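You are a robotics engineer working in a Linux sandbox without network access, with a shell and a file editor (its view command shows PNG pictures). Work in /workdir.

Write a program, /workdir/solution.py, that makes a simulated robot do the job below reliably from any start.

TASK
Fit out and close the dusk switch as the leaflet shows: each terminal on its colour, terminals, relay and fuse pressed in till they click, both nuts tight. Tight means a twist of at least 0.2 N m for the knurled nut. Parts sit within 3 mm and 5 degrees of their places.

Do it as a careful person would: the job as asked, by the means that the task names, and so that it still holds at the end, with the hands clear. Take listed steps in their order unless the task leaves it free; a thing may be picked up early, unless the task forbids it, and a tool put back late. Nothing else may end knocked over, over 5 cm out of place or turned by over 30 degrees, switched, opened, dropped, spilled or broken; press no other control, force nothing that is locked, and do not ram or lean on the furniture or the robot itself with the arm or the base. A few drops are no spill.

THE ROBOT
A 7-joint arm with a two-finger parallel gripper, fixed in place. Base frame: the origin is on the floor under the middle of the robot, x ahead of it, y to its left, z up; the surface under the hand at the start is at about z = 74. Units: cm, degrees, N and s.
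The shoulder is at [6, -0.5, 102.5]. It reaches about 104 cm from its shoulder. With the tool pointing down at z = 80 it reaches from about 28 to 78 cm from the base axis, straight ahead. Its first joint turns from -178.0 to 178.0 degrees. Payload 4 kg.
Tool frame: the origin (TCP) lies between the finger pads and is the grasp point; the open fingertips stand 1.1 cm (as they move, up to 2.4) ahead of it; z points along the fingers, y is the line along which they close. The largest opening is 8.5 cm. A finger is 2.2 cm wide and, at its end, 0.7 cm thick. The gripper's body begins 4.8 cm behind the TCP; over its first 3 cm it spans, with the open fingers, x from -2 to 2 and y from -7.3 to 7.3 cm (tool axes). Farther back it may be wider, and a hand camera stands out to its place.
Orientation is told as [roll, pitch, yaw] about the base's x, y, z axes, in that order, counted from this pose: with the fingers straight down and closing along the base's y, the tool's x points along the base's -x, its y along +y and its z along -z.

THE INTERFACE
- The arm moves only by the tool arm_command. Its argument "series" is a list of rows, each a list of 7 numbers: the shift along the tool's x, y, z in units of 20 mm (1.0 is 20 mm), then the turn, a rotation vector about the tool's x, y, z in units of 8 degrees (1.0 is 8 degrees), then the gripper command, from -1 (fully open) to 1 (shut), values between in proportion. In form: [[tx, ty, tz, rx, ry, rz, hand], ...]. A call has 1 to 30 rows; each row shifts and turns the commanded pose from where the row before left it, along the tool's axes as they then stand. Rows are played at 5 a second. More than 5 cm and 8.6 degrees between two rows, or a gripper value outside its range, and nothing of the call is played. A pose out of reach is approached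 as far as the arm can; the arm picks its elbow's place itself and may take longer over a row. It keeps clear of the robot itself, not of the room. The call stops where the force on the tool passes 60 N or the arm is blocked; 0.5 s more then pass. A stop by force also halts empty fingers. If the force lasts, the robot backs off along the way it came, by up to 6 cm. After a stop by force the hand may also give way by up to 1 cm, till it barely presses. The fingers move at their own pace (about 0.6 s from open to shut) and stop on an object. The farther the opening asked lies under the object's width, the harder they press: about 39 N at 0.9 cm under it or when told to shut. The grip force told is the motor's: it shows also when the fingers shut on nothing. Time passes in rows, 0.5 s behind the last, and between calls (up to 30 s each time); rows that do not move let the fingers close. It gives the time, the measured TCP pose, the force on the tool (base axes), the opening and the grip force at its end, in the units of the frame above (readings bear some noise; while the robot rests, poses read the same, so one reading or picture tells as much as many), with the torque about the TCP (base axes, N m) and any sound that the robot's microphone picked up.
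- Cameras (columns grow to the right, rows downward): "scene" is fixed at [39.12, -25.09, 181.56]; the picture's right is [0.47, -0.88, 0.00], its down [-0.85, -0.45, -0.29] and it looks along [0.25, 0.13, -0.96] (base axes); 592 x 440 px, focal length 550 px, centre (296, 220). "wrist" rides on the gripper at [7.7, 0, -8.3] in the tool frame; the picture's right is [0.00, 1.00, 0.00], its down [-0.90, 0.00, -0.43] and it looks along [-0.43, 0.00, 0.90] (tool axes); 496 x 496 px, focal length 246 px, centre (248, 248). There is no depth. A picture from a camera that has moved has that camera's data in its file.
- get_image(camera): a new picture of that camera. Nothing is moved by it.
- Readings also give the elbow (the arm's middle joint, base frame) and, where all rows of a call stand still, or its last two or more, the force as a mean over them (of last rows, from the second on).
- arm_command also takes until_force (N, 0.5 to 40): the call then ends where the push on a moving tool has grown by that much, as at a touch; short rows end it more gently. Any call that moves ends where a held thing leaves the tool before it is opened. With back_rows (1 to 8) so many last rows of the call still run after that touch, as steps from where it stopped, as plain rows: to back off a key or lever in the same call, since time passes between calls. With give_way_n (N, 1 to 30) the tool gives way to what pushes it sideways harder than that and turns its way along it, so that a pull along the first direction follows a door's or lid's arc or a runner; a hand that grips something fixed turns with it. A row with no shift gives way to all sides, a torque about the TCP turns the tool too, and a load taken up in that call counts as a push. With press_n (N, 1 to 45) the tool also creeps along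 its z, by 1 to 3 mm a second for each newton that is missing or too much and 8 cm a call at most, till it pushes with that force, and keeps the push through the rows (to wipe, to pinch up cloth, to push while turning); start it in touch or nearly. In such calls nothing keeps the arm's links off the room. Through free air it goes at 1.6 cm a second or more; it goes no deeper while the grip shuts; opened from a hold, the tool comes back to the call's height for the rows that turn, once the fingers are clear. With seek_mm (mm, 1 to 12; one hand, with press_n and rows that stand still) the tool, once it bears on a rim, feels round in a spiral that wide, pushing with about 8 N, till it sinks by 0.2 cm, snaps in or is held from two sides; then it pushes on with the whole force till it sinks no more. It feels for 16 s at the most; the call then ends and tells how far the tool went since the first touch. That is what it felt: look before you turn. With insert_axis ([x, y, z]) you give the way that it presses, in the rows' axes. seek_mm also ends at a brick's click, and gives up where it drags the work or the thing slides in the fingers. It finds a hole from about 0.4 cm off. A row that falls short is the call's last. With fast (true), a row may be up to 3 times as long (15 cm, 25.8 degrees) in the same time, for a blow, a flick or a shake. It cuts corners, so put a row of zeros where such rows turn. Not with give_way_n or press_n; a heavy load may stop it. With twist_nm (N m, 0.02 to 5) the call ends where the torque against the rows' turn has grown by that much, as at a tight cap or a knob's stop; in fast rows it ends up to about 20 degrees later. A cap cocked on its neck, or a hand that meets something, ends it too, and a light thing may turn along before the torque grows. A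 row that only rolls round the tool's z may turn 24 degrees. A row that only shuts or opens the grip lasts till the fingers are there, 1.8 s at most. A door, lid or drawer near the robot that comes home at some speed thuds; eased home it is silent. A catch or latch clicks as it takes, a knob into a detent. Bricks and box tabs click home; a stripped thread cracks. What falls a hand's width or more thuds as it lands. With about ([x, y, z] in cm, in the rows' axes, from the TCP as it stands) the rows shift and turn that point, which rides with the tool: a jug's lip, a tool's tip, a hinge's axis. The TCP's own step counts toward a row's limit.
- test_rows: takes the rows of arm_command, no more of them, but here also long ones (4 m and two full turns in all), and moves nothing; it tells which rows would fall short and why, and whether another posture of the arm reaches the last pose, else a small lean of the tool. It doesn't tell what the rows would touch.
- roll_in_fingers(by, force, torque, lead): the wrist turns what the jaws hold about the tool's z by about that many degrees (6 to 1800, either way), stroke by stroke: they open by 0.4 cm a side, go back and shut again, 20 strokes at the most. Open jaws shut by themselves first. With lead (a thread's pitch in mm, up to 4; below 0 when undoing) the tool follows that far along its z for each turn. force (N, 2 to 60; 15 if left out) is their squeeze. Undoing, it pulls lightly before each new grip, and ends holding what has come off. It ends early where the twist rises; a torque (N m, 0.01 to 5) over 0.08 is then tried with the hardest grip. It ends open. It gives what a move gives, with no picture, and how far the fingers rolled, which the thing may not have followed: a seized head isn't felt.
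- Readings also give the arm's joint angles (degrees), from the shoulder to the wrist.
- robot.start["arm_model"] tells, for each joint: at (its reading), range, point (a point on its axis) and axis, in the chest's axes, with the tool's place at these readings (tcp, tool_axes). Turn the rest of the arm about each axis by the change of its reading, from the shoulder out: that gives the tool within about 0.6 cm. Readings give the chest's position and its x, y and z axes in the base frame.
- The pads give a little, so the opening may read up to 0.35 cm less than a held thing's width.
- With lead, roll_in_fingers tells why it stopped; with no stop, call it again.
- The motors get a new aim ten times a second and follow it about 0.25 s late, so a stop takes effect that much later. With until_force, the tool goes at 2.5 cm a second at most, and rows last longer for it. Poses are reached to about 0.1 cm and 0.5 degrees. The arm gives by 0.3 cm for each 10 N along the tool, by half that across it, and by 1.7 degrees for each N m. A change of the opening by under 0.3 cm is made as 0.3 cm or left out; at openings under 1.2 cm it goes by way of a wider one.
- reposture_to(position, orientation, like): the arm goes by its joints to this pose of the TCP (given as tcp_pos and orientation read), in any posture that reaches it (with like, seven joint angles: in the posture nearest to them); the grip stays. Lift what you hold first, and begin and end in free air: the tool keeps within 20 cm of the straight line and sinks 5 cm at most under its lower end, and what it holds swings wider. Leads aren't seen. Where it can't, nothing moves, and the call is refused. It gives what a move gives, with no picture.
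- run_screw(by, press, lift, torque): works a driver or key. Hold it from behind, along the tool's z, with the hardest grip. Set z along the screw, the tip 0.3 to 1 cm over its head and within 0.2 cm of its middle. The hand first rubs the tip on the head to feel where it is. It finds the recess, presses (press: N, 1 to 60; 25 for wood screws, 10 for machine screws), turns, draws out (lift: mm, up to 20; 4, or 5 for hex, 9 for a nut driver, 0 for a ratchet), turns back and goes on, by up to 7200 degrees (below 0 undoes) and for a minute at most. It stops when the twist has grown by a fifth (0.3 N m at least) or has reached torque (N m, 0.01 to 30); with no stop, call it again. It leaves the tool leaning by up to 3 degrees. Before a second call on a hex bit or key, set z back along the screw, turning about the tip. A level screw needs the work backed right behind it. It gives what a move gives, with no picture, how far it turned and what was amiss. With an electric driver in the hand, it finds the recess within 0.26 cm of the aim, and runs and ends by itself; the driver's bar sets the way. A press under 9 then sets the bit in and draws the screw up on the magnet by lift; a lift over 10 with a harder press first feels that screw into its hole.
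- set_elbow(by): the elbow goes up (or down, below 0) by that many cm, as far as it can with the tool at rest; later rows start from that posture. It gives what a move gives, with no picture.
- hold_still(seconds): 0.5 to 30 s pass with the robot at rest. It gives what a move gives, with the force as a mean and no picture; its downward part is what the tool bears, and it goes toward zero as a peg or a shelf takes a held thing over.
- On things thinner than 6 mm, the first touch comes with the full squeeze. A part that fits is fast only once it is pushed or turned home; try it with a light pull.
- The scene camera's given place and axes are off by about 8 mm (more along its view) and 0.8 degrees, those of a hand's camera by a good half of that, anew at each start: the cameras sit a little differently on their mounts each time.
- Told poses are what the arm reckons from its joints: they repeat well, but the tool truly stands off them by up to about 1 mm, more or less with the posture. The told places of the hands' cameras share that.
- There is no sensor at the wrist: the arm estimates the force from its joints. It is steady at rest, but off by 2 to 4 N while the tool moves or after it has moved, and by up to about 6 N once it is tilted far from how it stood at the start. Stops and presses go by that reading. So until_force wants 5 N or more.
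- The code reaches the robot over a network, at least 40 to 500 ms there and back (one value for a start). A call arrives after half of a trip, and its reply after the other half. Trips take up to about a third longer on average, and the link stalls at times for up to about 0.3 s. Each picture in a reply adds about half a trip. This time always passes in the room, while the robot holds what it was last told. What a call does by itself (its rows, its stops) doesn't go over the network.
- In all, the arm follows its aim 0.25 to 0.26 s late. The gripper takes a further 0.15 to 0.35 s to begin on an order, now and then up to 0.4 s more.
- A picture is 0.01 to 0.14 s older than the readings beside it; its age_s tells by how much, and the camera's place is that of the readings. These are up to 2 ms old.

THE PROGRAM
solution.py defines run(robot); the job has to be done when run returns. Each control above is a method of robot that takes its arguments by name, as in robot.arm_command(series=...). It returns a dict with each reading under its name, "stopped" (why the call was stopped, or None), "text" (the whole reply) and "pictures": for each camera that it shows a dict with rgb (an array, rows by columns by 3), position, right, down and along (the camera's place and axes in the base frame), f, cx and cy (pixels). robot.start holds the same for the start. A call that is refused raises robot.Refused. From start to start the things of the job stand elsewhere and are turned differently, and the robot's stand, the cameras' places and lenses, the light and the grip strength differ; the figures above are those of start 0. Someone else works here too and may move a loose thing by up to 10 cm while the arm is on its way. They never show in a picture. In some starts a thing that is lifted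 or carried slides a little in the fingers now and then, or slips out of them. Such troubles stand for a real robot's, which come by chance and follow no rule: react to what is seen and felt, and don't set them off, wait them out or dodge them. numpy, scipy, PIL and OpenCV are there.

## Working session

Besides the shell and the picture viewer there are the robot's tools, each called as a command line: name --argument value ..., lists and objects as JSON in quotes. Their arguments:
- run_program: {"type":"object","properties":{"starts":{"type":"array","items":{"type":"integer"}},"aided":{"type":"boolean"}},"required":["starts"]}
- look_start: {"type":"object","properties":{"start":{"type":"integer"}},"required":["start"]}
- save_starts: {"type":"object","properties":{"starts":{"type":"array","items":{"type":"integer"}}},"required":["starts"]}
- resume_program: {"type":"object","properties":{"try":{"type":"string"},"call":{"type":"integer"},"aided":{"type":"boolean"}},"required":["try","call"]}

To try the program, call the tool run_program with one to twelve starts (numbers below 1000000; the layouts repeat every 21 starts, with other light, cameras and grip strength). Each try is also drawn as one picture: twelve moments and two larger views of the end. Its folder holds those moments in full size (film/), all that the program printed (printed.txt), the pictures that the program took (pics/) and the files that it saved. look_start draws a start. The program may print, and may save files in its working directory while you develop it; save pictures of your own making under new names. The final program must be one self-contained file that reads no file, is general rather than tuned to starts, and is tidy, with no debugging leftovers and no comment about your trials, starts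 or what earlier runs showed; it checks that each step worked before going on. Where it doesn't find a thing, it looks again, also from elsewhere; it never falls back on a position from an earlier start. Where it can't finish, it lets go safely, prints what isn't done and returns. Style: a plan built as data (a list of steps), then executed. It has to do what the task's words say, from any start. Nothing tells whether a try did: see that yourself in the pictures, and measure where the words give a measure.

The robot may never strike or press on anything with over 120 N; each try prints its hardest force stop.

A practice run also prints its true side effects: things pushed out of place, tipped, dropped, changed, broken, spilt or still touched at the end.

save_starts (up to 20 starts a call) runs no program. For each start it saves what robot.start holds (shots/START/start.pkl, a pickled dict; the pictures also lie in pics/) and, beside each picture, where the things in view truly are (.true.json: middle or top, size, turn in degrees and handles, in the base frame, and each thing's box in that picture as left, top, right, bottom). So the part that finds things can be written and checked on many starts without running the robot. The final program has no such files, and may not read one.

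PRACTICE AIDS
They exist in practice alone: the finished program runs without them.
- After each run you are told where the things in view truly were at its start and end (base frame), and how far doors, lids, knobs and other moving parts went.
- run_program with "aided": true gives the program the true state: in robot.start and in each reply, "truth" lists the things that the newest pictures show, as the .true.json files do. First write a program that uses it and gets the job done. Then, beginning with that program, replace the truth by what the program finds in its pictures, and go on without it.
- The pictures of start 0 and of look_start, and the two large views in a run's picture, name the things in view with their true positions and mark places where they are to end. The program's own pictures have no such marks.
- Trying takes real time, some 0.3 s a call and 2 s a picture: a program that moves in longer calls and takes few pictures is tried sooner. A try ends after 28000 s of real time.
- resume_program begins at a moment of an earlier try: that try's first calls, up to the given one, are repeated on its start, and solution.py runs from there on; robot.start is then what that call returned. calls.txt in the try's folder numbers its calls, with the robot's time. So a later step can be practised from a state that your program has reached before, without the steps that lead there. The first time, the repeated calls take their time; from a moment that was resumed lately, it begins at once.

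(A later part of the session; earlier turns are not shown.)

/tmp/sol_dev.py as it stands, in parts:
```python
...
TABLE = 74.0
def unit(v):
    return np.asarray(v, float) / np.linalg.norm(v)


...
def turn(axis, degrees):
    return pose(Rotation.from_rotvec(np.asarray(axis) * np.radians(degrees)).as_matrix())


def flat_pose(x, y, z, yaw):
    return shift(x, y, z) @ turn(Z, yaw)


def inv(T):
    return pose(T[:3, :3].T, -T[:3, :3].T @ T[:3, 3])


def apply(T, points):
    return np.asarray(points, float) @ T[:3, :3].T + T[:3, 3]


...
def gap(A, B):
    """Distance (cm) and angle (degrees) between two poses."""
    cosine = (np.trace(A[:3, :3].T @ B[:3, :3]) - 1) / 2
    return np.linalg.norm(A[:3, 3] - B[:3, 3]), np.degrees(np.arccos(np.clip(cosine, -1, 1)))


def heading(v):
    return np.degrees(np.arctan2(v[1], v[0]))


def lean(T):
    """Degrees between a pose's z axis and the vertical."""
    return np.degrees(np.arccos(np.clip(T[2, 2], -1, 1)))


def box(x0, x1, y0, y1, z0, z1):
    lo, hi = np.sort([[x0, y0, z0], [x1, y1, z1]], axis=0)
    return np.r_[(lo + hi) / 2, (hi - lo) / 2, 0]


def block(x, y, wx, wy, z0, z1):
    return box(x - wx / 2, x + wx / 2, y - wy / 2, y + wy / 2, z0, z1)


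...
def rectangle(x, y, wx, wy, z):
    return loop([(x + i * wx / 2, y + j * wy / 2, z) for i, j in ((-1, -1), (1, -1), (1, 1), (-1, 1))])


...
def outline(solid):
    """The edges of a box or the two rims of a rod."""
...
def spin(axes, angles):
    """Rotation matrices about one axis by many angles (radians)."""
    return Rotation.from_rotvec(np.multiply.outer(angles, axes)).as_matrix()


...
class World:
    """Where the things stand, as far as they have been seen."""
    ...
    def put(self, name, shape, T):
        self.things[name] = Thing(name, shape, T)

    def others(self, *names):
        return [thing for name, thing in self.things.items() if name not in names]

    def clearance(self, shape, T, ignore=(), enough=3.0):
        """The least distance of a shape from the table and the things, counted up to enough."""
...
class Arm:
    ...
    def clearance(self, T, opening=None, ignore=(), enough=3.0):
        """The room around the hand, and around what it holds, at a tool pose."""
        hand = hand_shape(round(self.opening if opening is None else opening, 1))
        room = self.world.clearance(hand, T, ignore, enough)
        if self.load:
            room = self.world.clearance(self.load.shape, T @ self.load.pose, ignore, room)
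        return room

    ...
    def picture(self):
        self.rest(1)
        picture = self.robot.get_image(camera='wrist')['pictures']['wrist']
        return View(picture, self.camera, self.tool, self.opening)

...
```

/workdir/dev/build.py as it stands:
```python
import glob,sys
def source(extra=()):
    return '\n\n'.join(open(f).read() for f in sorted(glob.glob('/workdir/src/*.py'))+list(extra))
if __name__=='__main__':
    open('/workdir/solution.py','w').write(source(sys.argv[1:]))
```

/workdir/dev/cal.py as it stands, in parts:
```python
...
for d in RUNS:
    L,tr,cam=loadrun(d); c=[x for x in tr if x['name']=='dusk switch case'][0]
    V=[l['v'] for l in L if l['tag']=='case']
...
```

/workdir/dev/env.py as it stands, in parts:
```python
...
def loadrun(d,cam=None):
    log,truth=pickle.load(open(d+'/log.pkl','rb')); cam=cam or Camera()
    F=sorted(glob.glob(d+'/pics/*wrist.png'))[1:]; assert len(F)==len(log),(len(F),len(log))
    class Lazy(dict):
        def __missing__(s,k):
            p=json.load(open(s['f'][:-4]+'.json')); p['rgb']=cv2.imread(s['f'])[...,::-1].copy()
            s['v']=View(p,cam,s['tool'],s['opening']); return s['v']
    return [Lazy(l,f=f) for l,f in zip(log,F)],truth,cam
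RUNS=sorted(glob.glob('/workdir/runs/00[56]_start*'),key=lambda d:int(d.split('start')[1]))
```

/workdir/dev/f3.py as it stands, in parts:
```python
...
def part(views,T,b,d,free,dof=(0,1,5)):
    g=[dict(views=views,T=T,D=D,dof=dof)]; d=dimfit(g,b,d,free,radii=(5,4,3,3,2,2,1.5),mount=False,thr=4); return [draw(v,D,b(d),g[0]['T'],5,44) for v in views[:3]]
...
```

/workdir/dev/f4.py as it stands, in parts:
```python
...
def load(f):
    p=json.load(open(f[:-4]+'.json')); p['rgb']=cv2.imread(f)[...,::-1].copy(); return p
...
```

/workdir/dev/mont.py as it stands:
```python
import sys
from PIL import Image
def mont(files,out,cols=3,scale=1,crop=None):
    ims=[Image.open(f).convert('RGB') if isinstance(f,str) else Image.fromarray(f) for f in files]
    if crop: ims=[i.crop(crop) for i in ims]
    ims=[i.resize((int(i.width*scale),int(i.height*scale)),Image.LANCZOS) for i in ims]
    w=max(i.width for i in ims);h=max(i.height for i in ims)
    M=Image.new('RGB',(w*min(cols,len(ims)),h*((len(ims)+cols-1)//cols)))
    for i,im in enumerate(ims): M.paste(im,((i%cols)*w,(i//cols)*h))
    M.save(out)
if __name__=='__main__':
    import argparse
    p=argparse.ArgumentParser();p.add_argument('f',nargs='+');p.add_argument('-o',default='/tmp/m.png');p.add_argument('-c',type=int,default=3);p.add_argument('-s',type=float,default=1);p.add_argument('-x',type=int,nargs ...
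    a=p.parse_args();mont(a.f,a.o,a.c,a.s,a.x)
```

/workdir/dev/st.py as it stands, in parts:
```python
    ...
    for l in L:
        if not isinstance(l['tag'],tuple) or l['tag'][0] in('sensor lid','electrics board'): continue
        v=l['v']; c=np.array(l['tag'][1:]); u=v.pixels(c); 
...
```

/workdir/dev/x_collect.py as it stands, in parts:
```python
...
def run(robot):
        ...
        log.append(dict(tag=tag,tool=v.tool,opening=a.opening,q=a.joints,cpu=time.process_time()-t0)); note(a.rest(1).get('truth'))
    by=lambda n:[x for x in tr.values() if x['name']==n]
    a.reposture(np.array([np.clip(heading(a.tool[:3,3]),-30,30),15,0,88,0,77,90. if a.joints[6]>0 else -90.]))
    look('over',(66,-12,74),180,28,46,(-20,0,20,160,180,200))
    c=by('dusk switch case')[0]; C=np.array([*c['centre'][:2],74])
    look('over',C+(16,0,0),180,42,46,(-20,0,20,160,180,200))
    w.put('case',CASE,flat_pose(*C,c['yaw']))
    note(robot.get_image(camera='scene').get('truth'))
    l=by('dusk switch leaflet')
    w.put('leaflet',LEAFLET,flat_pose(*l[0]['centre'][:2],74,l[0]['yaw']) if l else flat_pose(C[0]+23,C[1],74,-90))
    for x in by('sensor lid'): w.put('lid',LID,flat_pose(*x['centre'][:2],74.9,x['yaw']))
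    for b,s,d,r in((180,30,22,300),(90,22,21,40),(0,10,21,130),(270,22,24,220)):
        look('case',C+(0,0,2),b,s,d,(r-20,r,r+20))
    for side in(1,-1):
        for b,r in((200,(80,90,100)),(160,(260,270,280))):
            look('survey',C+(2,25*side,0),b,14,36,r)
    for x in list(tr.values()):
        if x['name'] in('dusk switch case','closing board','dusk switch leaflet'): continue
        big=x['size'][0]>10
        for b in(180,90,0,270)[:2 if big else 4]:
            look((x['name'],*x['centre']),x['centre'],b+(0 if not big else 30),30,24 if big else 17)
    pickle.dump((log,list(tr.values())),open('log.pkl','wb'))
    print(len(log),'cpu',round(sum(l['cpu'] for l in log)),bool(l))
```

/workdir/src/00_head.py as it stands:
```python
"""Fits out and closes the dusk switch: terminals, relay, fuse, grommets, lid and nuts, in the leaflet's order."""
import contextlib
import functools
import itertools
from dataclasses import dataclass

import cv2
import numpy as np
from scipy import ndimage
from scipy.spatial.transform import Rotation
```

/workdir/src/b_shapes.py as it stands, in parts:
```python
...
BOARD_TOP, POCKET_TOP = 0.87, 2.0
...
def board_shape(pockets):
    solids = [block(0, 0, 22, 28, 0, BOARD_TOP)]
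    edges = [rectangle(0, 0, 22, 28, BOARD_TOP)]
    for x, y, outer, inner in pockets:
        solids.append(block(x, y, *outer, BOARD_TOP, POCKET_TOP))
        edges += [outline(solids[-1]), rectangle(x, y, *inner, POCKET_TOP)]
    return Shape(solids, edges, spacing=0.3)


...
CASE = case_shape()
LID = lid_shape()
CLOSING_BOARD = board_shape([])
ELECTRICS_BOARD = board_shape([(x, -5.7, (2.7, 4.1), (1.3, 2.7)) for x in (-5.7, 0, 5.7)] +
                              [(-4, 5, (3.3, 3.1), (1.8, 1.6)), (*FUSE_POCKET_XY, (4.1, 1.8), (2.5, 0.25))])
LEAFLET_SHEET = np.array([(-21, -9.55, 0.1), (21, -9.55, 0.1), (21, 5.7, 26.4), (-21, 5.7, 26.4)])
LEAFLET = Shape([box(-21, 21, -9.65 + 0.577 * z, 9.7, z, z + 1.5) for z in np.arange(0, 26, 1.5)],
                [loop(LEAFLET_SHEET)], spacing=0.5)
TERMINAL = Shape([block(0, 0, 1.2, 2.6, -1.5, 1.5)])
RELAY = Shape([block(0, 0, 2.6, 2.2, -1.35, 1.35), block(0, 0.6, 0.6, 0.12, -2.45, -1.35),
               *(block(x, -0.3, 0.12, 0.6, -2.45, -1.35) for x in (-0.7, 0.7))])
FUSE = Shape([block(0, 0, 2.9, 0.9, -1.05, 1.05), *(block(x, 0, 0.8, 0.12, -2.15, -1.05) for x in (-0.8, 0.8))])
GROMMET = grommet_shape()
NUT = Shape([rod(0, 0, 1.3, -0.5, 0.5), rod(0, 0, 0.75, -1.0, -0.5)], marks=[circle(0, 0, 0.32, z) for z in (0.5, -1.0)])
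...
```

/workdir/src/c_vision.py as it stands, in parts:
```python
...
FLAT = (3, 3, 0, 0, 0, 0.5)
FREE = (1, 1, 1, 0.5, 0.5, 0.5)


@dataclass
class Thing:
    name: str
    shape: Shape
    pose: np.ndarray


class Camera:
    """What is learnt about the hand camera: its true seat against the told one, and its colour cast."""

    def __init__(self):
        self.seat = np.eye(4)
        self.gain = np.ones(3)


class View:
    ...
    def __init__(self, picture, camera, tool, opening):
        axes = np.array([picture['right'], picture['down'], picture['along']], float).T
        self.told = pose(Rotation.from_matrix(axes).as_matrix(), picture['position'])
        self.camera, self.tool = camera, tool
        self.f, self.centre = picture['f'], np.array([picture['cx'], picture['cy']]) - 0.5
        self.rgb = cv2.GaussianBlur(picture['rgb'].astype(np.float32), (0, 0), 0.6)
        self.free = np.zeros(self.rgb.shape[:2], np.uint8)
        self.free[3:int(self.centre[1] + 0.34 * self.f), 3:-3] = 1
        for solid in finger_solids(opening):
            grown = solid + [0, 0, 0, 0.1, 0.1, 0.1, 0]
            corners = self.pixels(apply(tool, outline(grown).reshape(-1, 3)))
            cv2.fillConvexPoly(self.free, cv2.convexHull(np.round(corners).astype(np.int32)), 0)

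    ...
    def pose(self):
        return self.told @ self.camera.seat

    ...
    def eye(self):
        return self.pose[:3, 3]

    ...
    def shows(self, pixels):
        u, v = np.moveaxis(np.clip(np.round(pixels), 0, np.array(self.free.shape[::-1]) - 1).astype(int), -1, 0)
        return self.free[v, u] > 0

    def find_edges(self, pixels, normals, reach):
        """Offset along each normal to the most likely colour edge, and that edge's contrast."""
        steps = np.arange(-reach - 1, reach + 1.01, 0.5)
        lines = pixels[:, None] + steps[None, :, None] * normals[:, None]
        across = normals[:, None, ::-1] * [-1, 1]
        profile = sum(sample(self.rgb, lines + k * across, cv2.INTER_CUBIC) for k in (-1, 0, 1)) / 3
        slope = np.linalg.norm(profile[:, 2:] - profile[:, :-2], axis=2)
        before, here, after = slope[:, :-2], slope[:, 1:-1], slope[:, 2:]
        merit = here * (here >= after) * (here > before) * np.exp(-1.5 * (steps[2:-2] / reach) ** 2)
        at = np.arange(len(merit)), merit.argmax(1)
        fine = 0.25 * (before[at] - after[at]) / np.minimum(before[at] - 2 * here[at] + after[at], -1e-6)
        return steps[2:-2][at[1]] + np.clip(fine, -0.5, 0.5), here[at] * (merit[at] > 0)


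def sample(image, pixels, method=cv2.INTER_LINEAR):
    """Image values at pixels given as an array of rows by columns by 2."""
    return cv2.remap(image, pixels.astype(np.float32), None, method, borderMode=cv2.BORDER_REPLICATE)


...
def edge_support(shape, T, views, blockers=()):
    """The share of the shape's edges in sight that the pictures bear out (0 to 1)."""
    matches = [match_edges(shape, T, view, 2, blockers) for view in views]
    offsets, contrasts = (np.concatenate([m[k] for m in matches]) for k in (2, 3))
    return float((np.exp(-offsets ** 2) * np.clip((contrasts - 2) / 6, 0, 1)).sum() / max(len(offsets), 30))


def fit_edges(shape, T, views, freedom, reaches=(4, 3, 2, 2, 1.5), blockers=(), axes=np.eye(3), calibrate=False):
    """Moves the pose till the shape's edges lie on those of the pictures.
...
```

View /tmp/m.png

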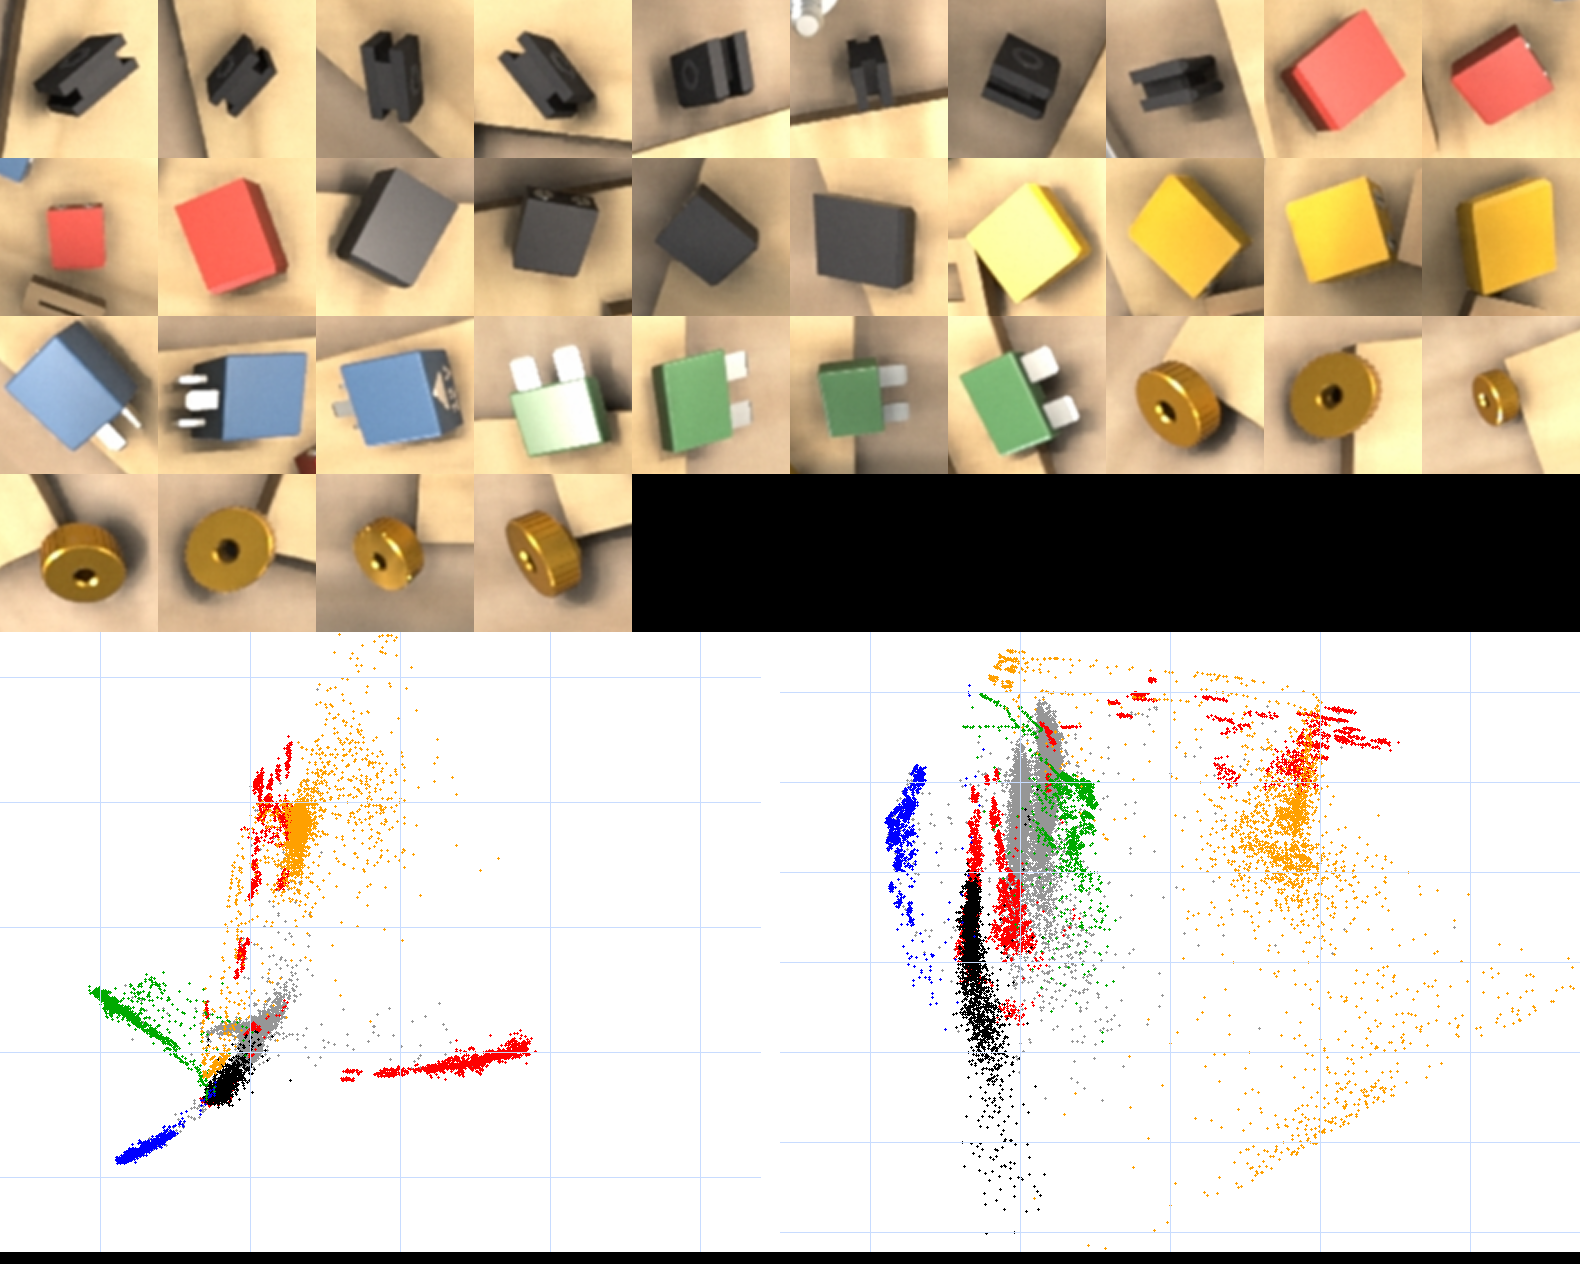

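```bash
cd /workdir; python3 - <<'EOF'
p='/workdir/src/b_shapes.py'; s=open(p).read()
s=s.replace("""    for x, y, outer, inner in pockets:
        solids.append(block(x, y, *outer, BOARD_TOP, POCKET_TOP))
        edges += [outline(solids[-1]), rectangle(x, y, *inner, POCKET_TOP)]
""","""    for x, y, (wide, long), (hole_wide, hole_long) in pockets:
        for s in (-1, 1):
            solids += [box(x + s * hole_wide / 2, x + s * wide / 2, y - long / 2, y + long / 2, 0, POCKET_TOP),
                       box(x - wide / 2, x + wide / 2, y + s * hole_long / 2, y + s * long / 2, 0, POCKET_TOP)]
        edges += [outline(block(x, y, wide, long, BOARD_TOP, POCKET_TOP)), rectangle(x, y, hole_wide, hole_long, POCKET_TOP)]
""")
open(p,'w').write(s)
p='/workdir/src/c_vision.py'; s=open(p).read()
s=s.replace("""        self.gain = np.ones(3)
""","""        self.grey = np.full(3, 128.0)

    def balance(self, view, table_points):
        \"\"\"Takes the colour of a neutral grey from the wood of the table.\"\"\"
        pixels = view.pixels(table_points)
        self.grey = np.median(sample(view.rgb, pixels[view.shows(pixels)][None])[0], axis=0) * (0.87, 1, 1.2)
""")
s=s.replace("""    def find_edges(self""","""    def tint(self, colour):
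        \"\"\"How surely each pixel has that colour, from -1 to 1; 0 where the hand hides it.\"\"\"
        key = (colour, *self.camera.grey)
        if key not in self.tints:
            r, g, b = np.moveaxis(np.log(self.rgb / self.camera.grey + 0.04), 2, 0)
            sure = np.clip(np.min(TINTS[colour](r - g, g - b, g), axis=0), -1, 1)
            self.tints[key] = (sure * self.free).astype(np.float32)
        return self.tints[key]

    def find_edges(self""")
s=s.replace("""        self.free = np.zeros(""","""        self.tints = {}
        self.free = np.zeros(""")
s=s.replace("""FREE = (1, 1, 1, 0.5, 0.5, 0.5)
""","""FREE = (1, 1, 1, 0.5, 0.5, 0.5)

# Conditions on log(red / green), log(green / blue) and log(brightness) that all have to be positive.
TINTS = {
    'red': lambda a, b, v: [(a - 0.6 * b - 0.25) / 0.1],
    'yellow': lambda a, b, v: [np.maximum((b - 0.54) / 0.1, np.minimum((v - 0.62) / 0.1, 0.3)), (b - 1.2 * a + 0.1) / 0.1],
    'green': lambda a, b, v: [(-a - 0.04) / 0.06, (b + 0.02) / 0.06],
    'blue': lambda a, b, v: [(-b - 0.1) / 0.05, (-a - 0.04) / 0.06],
    'black': lambda a, b, v: [(0.16 - a - b - 0.05 * np.minimum(v + 1, 0)) / 0.07, (0.1 - v) / 0.3,
                              (a + 0.17) / 0.06, (b + 0.17) / 0.06],
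    'pale': lambda a, b, v: [(0.18 - a - b) / 0.08, (v + 0.3) / 0.3, (a + b + 0.25) / 0.08],
    'board': lambda a, b, v: [(b - 0.23) / 0.04, (v + 0.4) / 0.3],
}
""")
open(p,'w').write(s)
EOF
cat > src/e_find.py <<'EOF'
# ----------------------------------------------------------------------------- finding things in pictures
GRID = 0.4
GRID_POINTS = np.stack(np.meshgrid(np.arange(24, 104, GRID), np.arange(-90, 56, GRID), [0.0], indexing='ij'), -1)[:, :, 0]
CUBE_TURNS = [pose(R) for R in Rotation.create_group('O').as_matrix()]


def top_view(views, colour, height, blockers=()):
    """A map of one colour on a level plane, as the mean over the pictures; NaN where none shows the place."""
    points = GRID_POINTS + height * Z
    total, count = np.zeros((2, *points.shape[:2]))
    for view in views:
        pixels = view.pixels(points)
        steep = view.eye[2] - height > 0.5 * np.linalg.norm(points - view.eye, axis=2)
        seen = view.shows(pixels) & steep
        for thing in blockers:
            seen &= sample(shadow(view, thing.shape.corners, thing.pose), pixels, cv2.INTER_NEAREST) == 0
        total += sample(view.tint(colour), pixels) * seen
        count += seen
    return np.where(count > 0, total / np.maximum(count, 1), np.nan)


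def shadow(view, corners, T):
    """The mask of a convex thing in a picture."""
    mask = np.zeros_like(view.free)
    points = apply(T, corners)
    points = points[apply(inv(view.pose), points)[:, 2] > 1]
    if len(points):
        cv2.fillConvexPoly(mask, cv2.convexHull(np.round(8 * view.pixels(points)).astype(np.int32)), 1, shift=3)
    return mask


def peaks(field, apart, least):
    """Grid indices of the highest local maxima of a map."""
    found = np.argwhere((field == ndimage.maximum_filter(field, int(2 * apart / GRID) | 1)) & (field > least))
    kept = []
    for index in sorted(map(tuple, found), key=lambda index: -field[index]):
        if all(np.hypot(*np.subtract(index, other)) * GRID > apart for other in kept):
            kept.append(index)
    return kept


def find_rectangles(field, size, count=3):
    """Places and yaws at which a rectangle of that size stands out most from a map."""
    field = np.nan_to_num(field, nan=-0.3).astype(np.float32)
    reach = int((np.hypot(*size) / 2 + 2.5) / GRID)
    u, v = np.mgrid[-reach:reach + 1, -reach:reach + 1] * GRID
    yaws, scores = np.arange(0, 180, 4), []
    for c, s in zip(np.cos(np.radians(yaws)), np.sin(np.radians(yaws))):
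        outside = np.maximum(np.abs(c * u + s * v) - size[0] / 2, np.abs(c * v - s * u) - size[1] / 2)
        inner, ring = outside < 0, (outside > 0) & (outside < 2)
        kernel = (inner / inner.sum() - ring / ring.sum()).astype(np.float32)
        scores.append(cv2.filter2D(field, -1, kernel, borderType=cv2.BORDER_REPLICATE))
    best, which = np.max(scores, axis=0), np.argmax(scores, axis=0)
    return [(*GRID_POINTS[index][:2], yaws[which[index]]) for index in peaks(best, 3, 0.5)[:count]]


def best_fit(shape, guesses, views, freedom=FLAT, blockers=()):
    """The best borne out of the poses fitted from several guesses, and its support."""
    fits = [fit_edges(shape, T, views, freedom, (9, 7, 5, 4, 3, 2, 2, 1.5), blockers) for T in guesses]
    return max(((edge_support(shape, T, views, blockers), T) for T in fits), key=lambda fit: fit[0], default=(0, None))


def find_leaflet(views):
    """The leaflet's pose and how well it stands out, by its pale sheet, which faces the robot."""
    across, up = (g.ravel() for g in np.meshgrid(np.linspace(-0.06, 1.06, 29), np.linspace(-0.12, 0.7, 12)))
    foot, right, top = LEAFLET_SHEET[0], LEAFLET_SHEET[1] - LEAFLET_SHEET[0], LEAFLET_SHEET[3] - LEAFLET_SHEET[0]
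    points = foot + np.outer(across, right) + np.outer(up, top)
    inside = (across > 0) & (across < 1) & (up > 0)
    weights = np.where(inside, 1 / inside.sum(), -1 / (~inside).sum())
    places = np.array(list(itertools.product(np.arange(70, 112, 1.5), np.arange(-60, 30, 1.5), [TABLE])))
    guesses = []
    for yaw in range(-110, -69, 5):
        spots = places[:, None] + apply(turn(Z, yaw), points)
        scores = sum(sample(view.tint('pale'), view.pixels(spots)) @ weights for view in views) / len(views)
        guesses.append((scores.max(), flat_pose(*places[scores.argmax()], yaw)))
    return best_fit(LEAFLET, [T for _, T in sorted(guesses, key=lambda guess: -guess[0])[:3]], views)


@dataclass(eq=False)
class Kind:
    """A sort of small part. Its frame has its origin in the middle of its body and z up when it is fitted."""
    name: str
    shape: Shape
    body: np.ndarray
    twins: list
    marks: np.ndarray = None

    @functools.cached_property
    def skin(self):
        """Points spread evenly over the body, and their normals scaled by the area each stands for."""
        corners = outline(self.body)[:, 0]
        hull = ConvexHull(corners)
        triangles = corners[hull.simplices]
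        areas = np.linalg.norm(np.cross(triangles[:, 1] - triangles[:, 0], triangles[:, 2] - triangles[:, 0]), axis=1)
        count, rng = 260, np.random.default_rng(0)
        which = np.searchsorted(np.cumsum(areas), (np.arange(count) + 0.5) / count * areas.sum())
        points = np.einsum('nk,nkj->nj', rng.dirichlet(np.ones(3), count), triangles[which])
        return points, hull.equations[which, :3] * hull.area / count

    def same(self, A, B, distance, angle):
        """Whether two poses of the part differ by less than so much, its symmetries allowed for."""
        return any(np.less(gap(A @ twin, B), (distance, angle)).all() for twin in self.twins)


def coverage(kind, rotations, places, views, colour):
    """For many poses: the body's area in the pictures that has the colour, less the area that hasn't."""
    points, normals = kind.skin
    points = np.einsum('nij,mj->nmi', rotations, points) + places[:, None]
    total = 0
    for view in views:
        facing = np.maximum(unit(view.eye - places[0]) @ rotations @ normals.T, 0)
        total = total + (sample(view.tint(colour), view.pixels(points)) * facing).sum(1)
    return total / len(views)


def rough_pose(kind, spot, views, colour):
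    """A random search for the pose in which the part's body covers most of its colour."""
    rng, count = np.random.default_rng(1), 1500
    leaning = rng.normal(size=(count, 3)) * (0.4, 0.4, 0) * (rng.random((count, 1)) < 0.4)
    rotations = (Rotation.from_rotvec(leaning).as_matrix() @ spin(Z, rng.uniform(0, 2 * np.pi, count))
                 @ np.array(CUBE_TURNS)[rng.integers(24, size=count), :3, :3])
    places = spot + rng.normal(size=(count, 3)) * (0.45, 0.45, 0.7)
    for spread in (0.3, 0.22, 0.16, 0.11, 0.08, 0.05):
        best = np.argsort(-coverage(kind, rotations, places, views, colour))[:40]
        parents = np.r_[best, rng.choice(best, 460)]
        noise = rng.normal(size=(500, 6)) * spread * (np.arange(500) >= 40)[:, None]
        rotations = Rotation.from_rotvec(0.6 * noise[:, 3:]).as_matrix() @ rotations[parents]
        places = places[parents] + noise[:, :3]
    best = coverage(kind, rotations, places, views, colour).argmax()
    return pose(rotations[best], places[best])


def colour_support(kind, T, views, colour):
    """How well the body's outline parts the colour from its surroundings (-1 to 1)."""
    corners, scores = outline(kind.body)[:, 0], []
    for view in views:
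        inside = shadow(view, corners, T) & view.free
        ring = shadow(view, corners * (1 + 0.4 / kind.body[3:6]), T) & view.free & ~inside
        if inside.sum() > 20 and ring.sum() > 20:
            scores.append((view.tint(colour)[inside > 0].mean() - view.tint(colour)[ring > 0].mean()) / 2)
    return np.mean(scores) if scores else -1


def mark_support(kind, T, views):
    """Whether the marks on the part's top stand out from the plain places beside them (-1 to 1, 0 if unseen)."""
    if kind.marks is None:
        return 0
    contrasts, weights = [], []
    for view in views:
        pixels = view.pixels(apply(T, kind.marks))
        facing = unit(view.eye - apply(T, kind.marks[0, 0])) @ T[:3, 2]
        if facing > 0.2 and view.shows(pixels).all():
            marked, plain = np.log(sample(view.rgb, pixels) + 10).mean(1)
            contrasts.append(np.linalg.norm(marked - plain))
            weights.append(facing ** 2)
    return np.clip(np.average(contrasts, weights=weights) / 0.2 - 1, -1, 1) if weights else 0


def locate(kind, colour, spot, views, world, ignore=()):
    """The pose of a part near a spot, and how well the pictures bear it out (about 1 when right)."""
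    blockers = [thing for thing in world.others(*ignore) if thing.name in ('case', 'lid', 'electrics board')]
    rough = rough_pose(kind, spot, views, colour)
    rough = fit_edges(kind.shape, rough, views, FREE, (4, 3, 2), blockers)

    def merit(T):
        floating = abs(world.clearance(kind.shape, T, ignore))
        return (0.8 * edge_support(kind.shape, T, views, blockers) + 0.6 * colour_support(kind, T, views, colour)
                + 0.1 * mark_support(kind, T, views) - 0.3 * np.clip(floating - 0.2, 0, 1))

    guesses = []
    for T in (rough @ cube for cube in CUBE_TURNS):
        if not any(kind.same(T, other, 1, 20) for other in guesses):
            guesses.append(T)
    cover = coverage(kind, np.array(guesses)[:, :3, :3], np.array(guesses)[:, :3, 3], views, colour)
    fits = [fit_edges(kind.shape, T, views, FREE, (4, 3, 2, 1.5), blockers)
            for T, covered in zip(guesses, cover) if covered >= cover.max() - 0.3 * abs(cover.max())]
    return max(((merit(T), T) for T in fits), key=lambda fit: fit[0])


HALF_TURNS = [np.eye(4), turn(Z, 180)]
TERMINAL_KIND = Kind('terminal', TERMINAL, TERMINAL.solids[0], HALF_TURNS)
RELAY_KIND = Kind('relay', RELAY, RELAY.solids[0], [np.eye(4)])
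FUSE_KIND = Kind('fuse', FUSE, FUSE.solids[0], HALF_TURNS)
GROMMET_KIND = Kind('grommet', GROMMET, block(0, 0, 1.28, 2.4, -1, 1), HALF_TURNS + [turn(X, 180), turn(Y, 180)])
NUT_KIND = Kind('nut', NUT, NUT.solids[0], [turn(Z, angle) for angle in range(0, 360, 15)])
KINDS = {'red': [TERMINAL_KIND], 'yellow': [TERMINAL_KIND, NUT_KIND], 'black': [TERMINAL_KIND, GROMMET_KIND],
         'blue': [RELAY_KIND], 'green': [FUSE_KIND]}
EOF
sed -i 's/^from scipy.spatial.transform/from scipy.spatial import ConvexHull\nfrom scipy.spatial.transform/' src/00_head.py
cd dev; cat > tbig.py <<'EOF'
from env import *
cal=pickle.load(open('cal.pkl','rb')); out={}
for d in RUNS:
    L,tr,cam=loadrun(d); t0=time.time()
    tru={x['name']:x for x in tr}
    def err(n,s,T,per=360):
        x=tru.get(n)
        if T is None: return n[:7]+' NONE'
        return f"{n[:7]} {s:.2f} "+(f"{np.linalg.norm(T[:2,3]-x['centre'][:2]):.2f} {(heading(T[:3,0])-x['yaw']+per/2)%per-per/2:.1f} |" if x else '? |')
    O=[l['v'] for l in L if l['tag']=='over']
    cam.balance(O[0],GRID_POINTS[20:130:3,::3].reshape(-1,3)+TABLE*Z); g0=cam.grey.copy()
    s,LT=find_leaflet(O); msg=[err('dusk switch leaflet',s,LT)]; leaf=Thing('leaflet',LEAFLET,LT)
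    G=[flat_pose(x,y,TABLE,yaw+h) for x,y,yaw in find_rectangles(top_view(O[:1],'pale',75.5,[leaf]),(17,13.6)) for h in(0,90,180,270)]
    s,T=best_fit(CASE,G,O[:1]); msg+=[err('dusk switch case',s,T)]
    cam.seat,T=cal[d]; case=Thing('case',CASE,T)
    V=[l['v'] for l in L if l['tag']=='case']
    cam.balance(V[2],apply(T,[(r*np.cos(a),r*np.sin(a),0) for a in np.arange(0,6.3,.1) for r in(11,12)]))
    SV=[l['v'] for l in L if l['tag']=='survey']+O[:1]
    w=World(); w.put('case',CASE,T); w.put('leaflet',LEAFLET,LT)
    G=[flat_pose(x,y,TABLE+BOARD_TOP,yaw) for x,y,yaw in find_rectangles(top_view(SV,'pale',77.7,[leaf,case]),(14,9))]
    s,T=best_fit(LID,G,SV,(3,3,.5,.1,.1,.5)); msg+=[err('sensor lid',s,T,180),f'{lean(T):.1f}']; w.put('lid',LID,T)
    R=find_rectangles(top_view(SV,'board',74.9,w.others()),(22,28),4)
    s,T=best_fit(ELECTRICS_BOARD,[flat_pose(x,y,TABLE,yaw+h) for x,y,yaw in R for h in(0,180)],SV,blockers=w.others()); msg+=[err('electrics board',s,T)]; w.put('electrics board',ELECTRICS_BOARD,T)
    s,T=best_fit(CLOSING_BOARD,[flat_pose(x,y,TABLE,yaw) for x,y,yaw in R if np.hypot(x-T[0,3],y-T[1,3])>20],SV,blockers=w.others()); msg+=[err('closing board',s,T,180)]; w.put('closing board',CLOSING_BOARD,T)
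    print(d[-7:],*msg,(g0/cam.grey),round(time.time()-t0))
    out[d]=(cam.seat,cam.grey,{k:t.pose for k,t in w.things.items()})
pickle.dump(out,open('big.pkl','wb'))
EOF
python3 tbig.py
```

```text
_start0 dusk sw 0.23 0.31 0.2 | dusk sw 0.78 0.28 -0.1 | sensor  0.78 0.09 -0.3 | 0.5 electri 0.62 0.15 -0.1 | closing 0.93 0.16 -0.2 | [1.13 1.14 1.12] 4
_start1 dusk sw 0.27 1.59 0.1 | dusk sw 0.68 0.26 -0.7 | sensor  0.89 0.02 0.1 | 0.2 electri 0.71 0.04 -0.0 | closing 0.89 0.03 -0.1 | [1.06 1.07 1.06] 4
_start3 dusk sw 0.26 1.34 -0.4 | dusk sw 0.59 0.96 0.5 | sensor  0.84 0.19 0.5 | 0.3 electri 0.59 0.19 0.2 | closing 0.91 0.16 0.3 | [1.05 1.07 1.04] 3
_start4 dusk sw 0.23 1.17 -0.6 | dusk sw 0.75 0.27 -0.2 | sensor  0.78 0.10 0.1 | 0.2 electri 0.66 0.05 -0.3 | closing 0.81 0.15 -0.2 | [1.19 1.21 1.14] 4
_start5 dusk sw 0.30 0.81 -0.6 | dusk sw 0.67 0.81 -0.5 | sensor  0.82 0.22 0.1 | 6.3 electri 0.70 0.10 0.1 | closing 0.85 0.03 0.1 | [1.07 1.08 1.04] 4
_start6 dusk sw 0.27 0.25 -0.2 | dusk sw 0.82 0.44 -0.3 | sensor  0.80 0.09 0.0 | 0.3 electri 0.68 0.05 0.0 | closing 0.85 0.03 0.4 | [1.1  1.12 1.09] 4
_start8 dusk sw 0.23 1.37 -0.3 | dusk sw 0.80 0.87 0.0 | sensor  0.85 0.11 -0.2 | 0.4 electri 0.70 0.10 -0.3 | closing 0.87 0.05 -0.4 | [1.14 1.14 1.15] 4
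_start9 dusk sw 0.20 1.16 -0.8 | dusk sw 0.84 0.92 0.5 | sensor  0.79 0.10 -0.5 | 0.1 electri 0.65 0.22 0.0 | closing 0.71 0.17 -0.0 | [1.06 1.07 1.06] 4
start12 dusk sw 0.23 0.10 0.3 | dusk sw 0.80 0.22 0.0 | sensor  0.87 0.18 0.2 | 0.3 electri 0.65 0.02 0.3 | closing 0.82 0.01 0.1 | [1.06 1.07 1.05] 3
start13 dusk sw 0.40 0.90 0.2 | dusk sw 0.86 0.43 0.2 | sensor  0.90 0.02 0.4 | 0.2 electri 0.64 0.08 0.4 | closing 0.88 0.05 -0.3 | [1.09 1.11 1.1 ] 4
start16 dusk sw 0.26 0.36 -0.4 | dusk sw 0.74 0.35 0.0 | sensor  0.83 0.12 0.4 | 0.4 electri 0.64 0.07 -0.6 | closing 0.82 0.10 -0.1 | [1.14 1.13 1.07] 4
start19 dusk sw 0.96 0.13 -0.3 | dusk sw 0.87 0.55 -0.3 | sensor  0.62 0.29 -0.7 | 17.8 electri 0.71 0.05 -0.1 | closing 0.92 0.07 -0.4 | [0.76 0.77 0.78] 3
```

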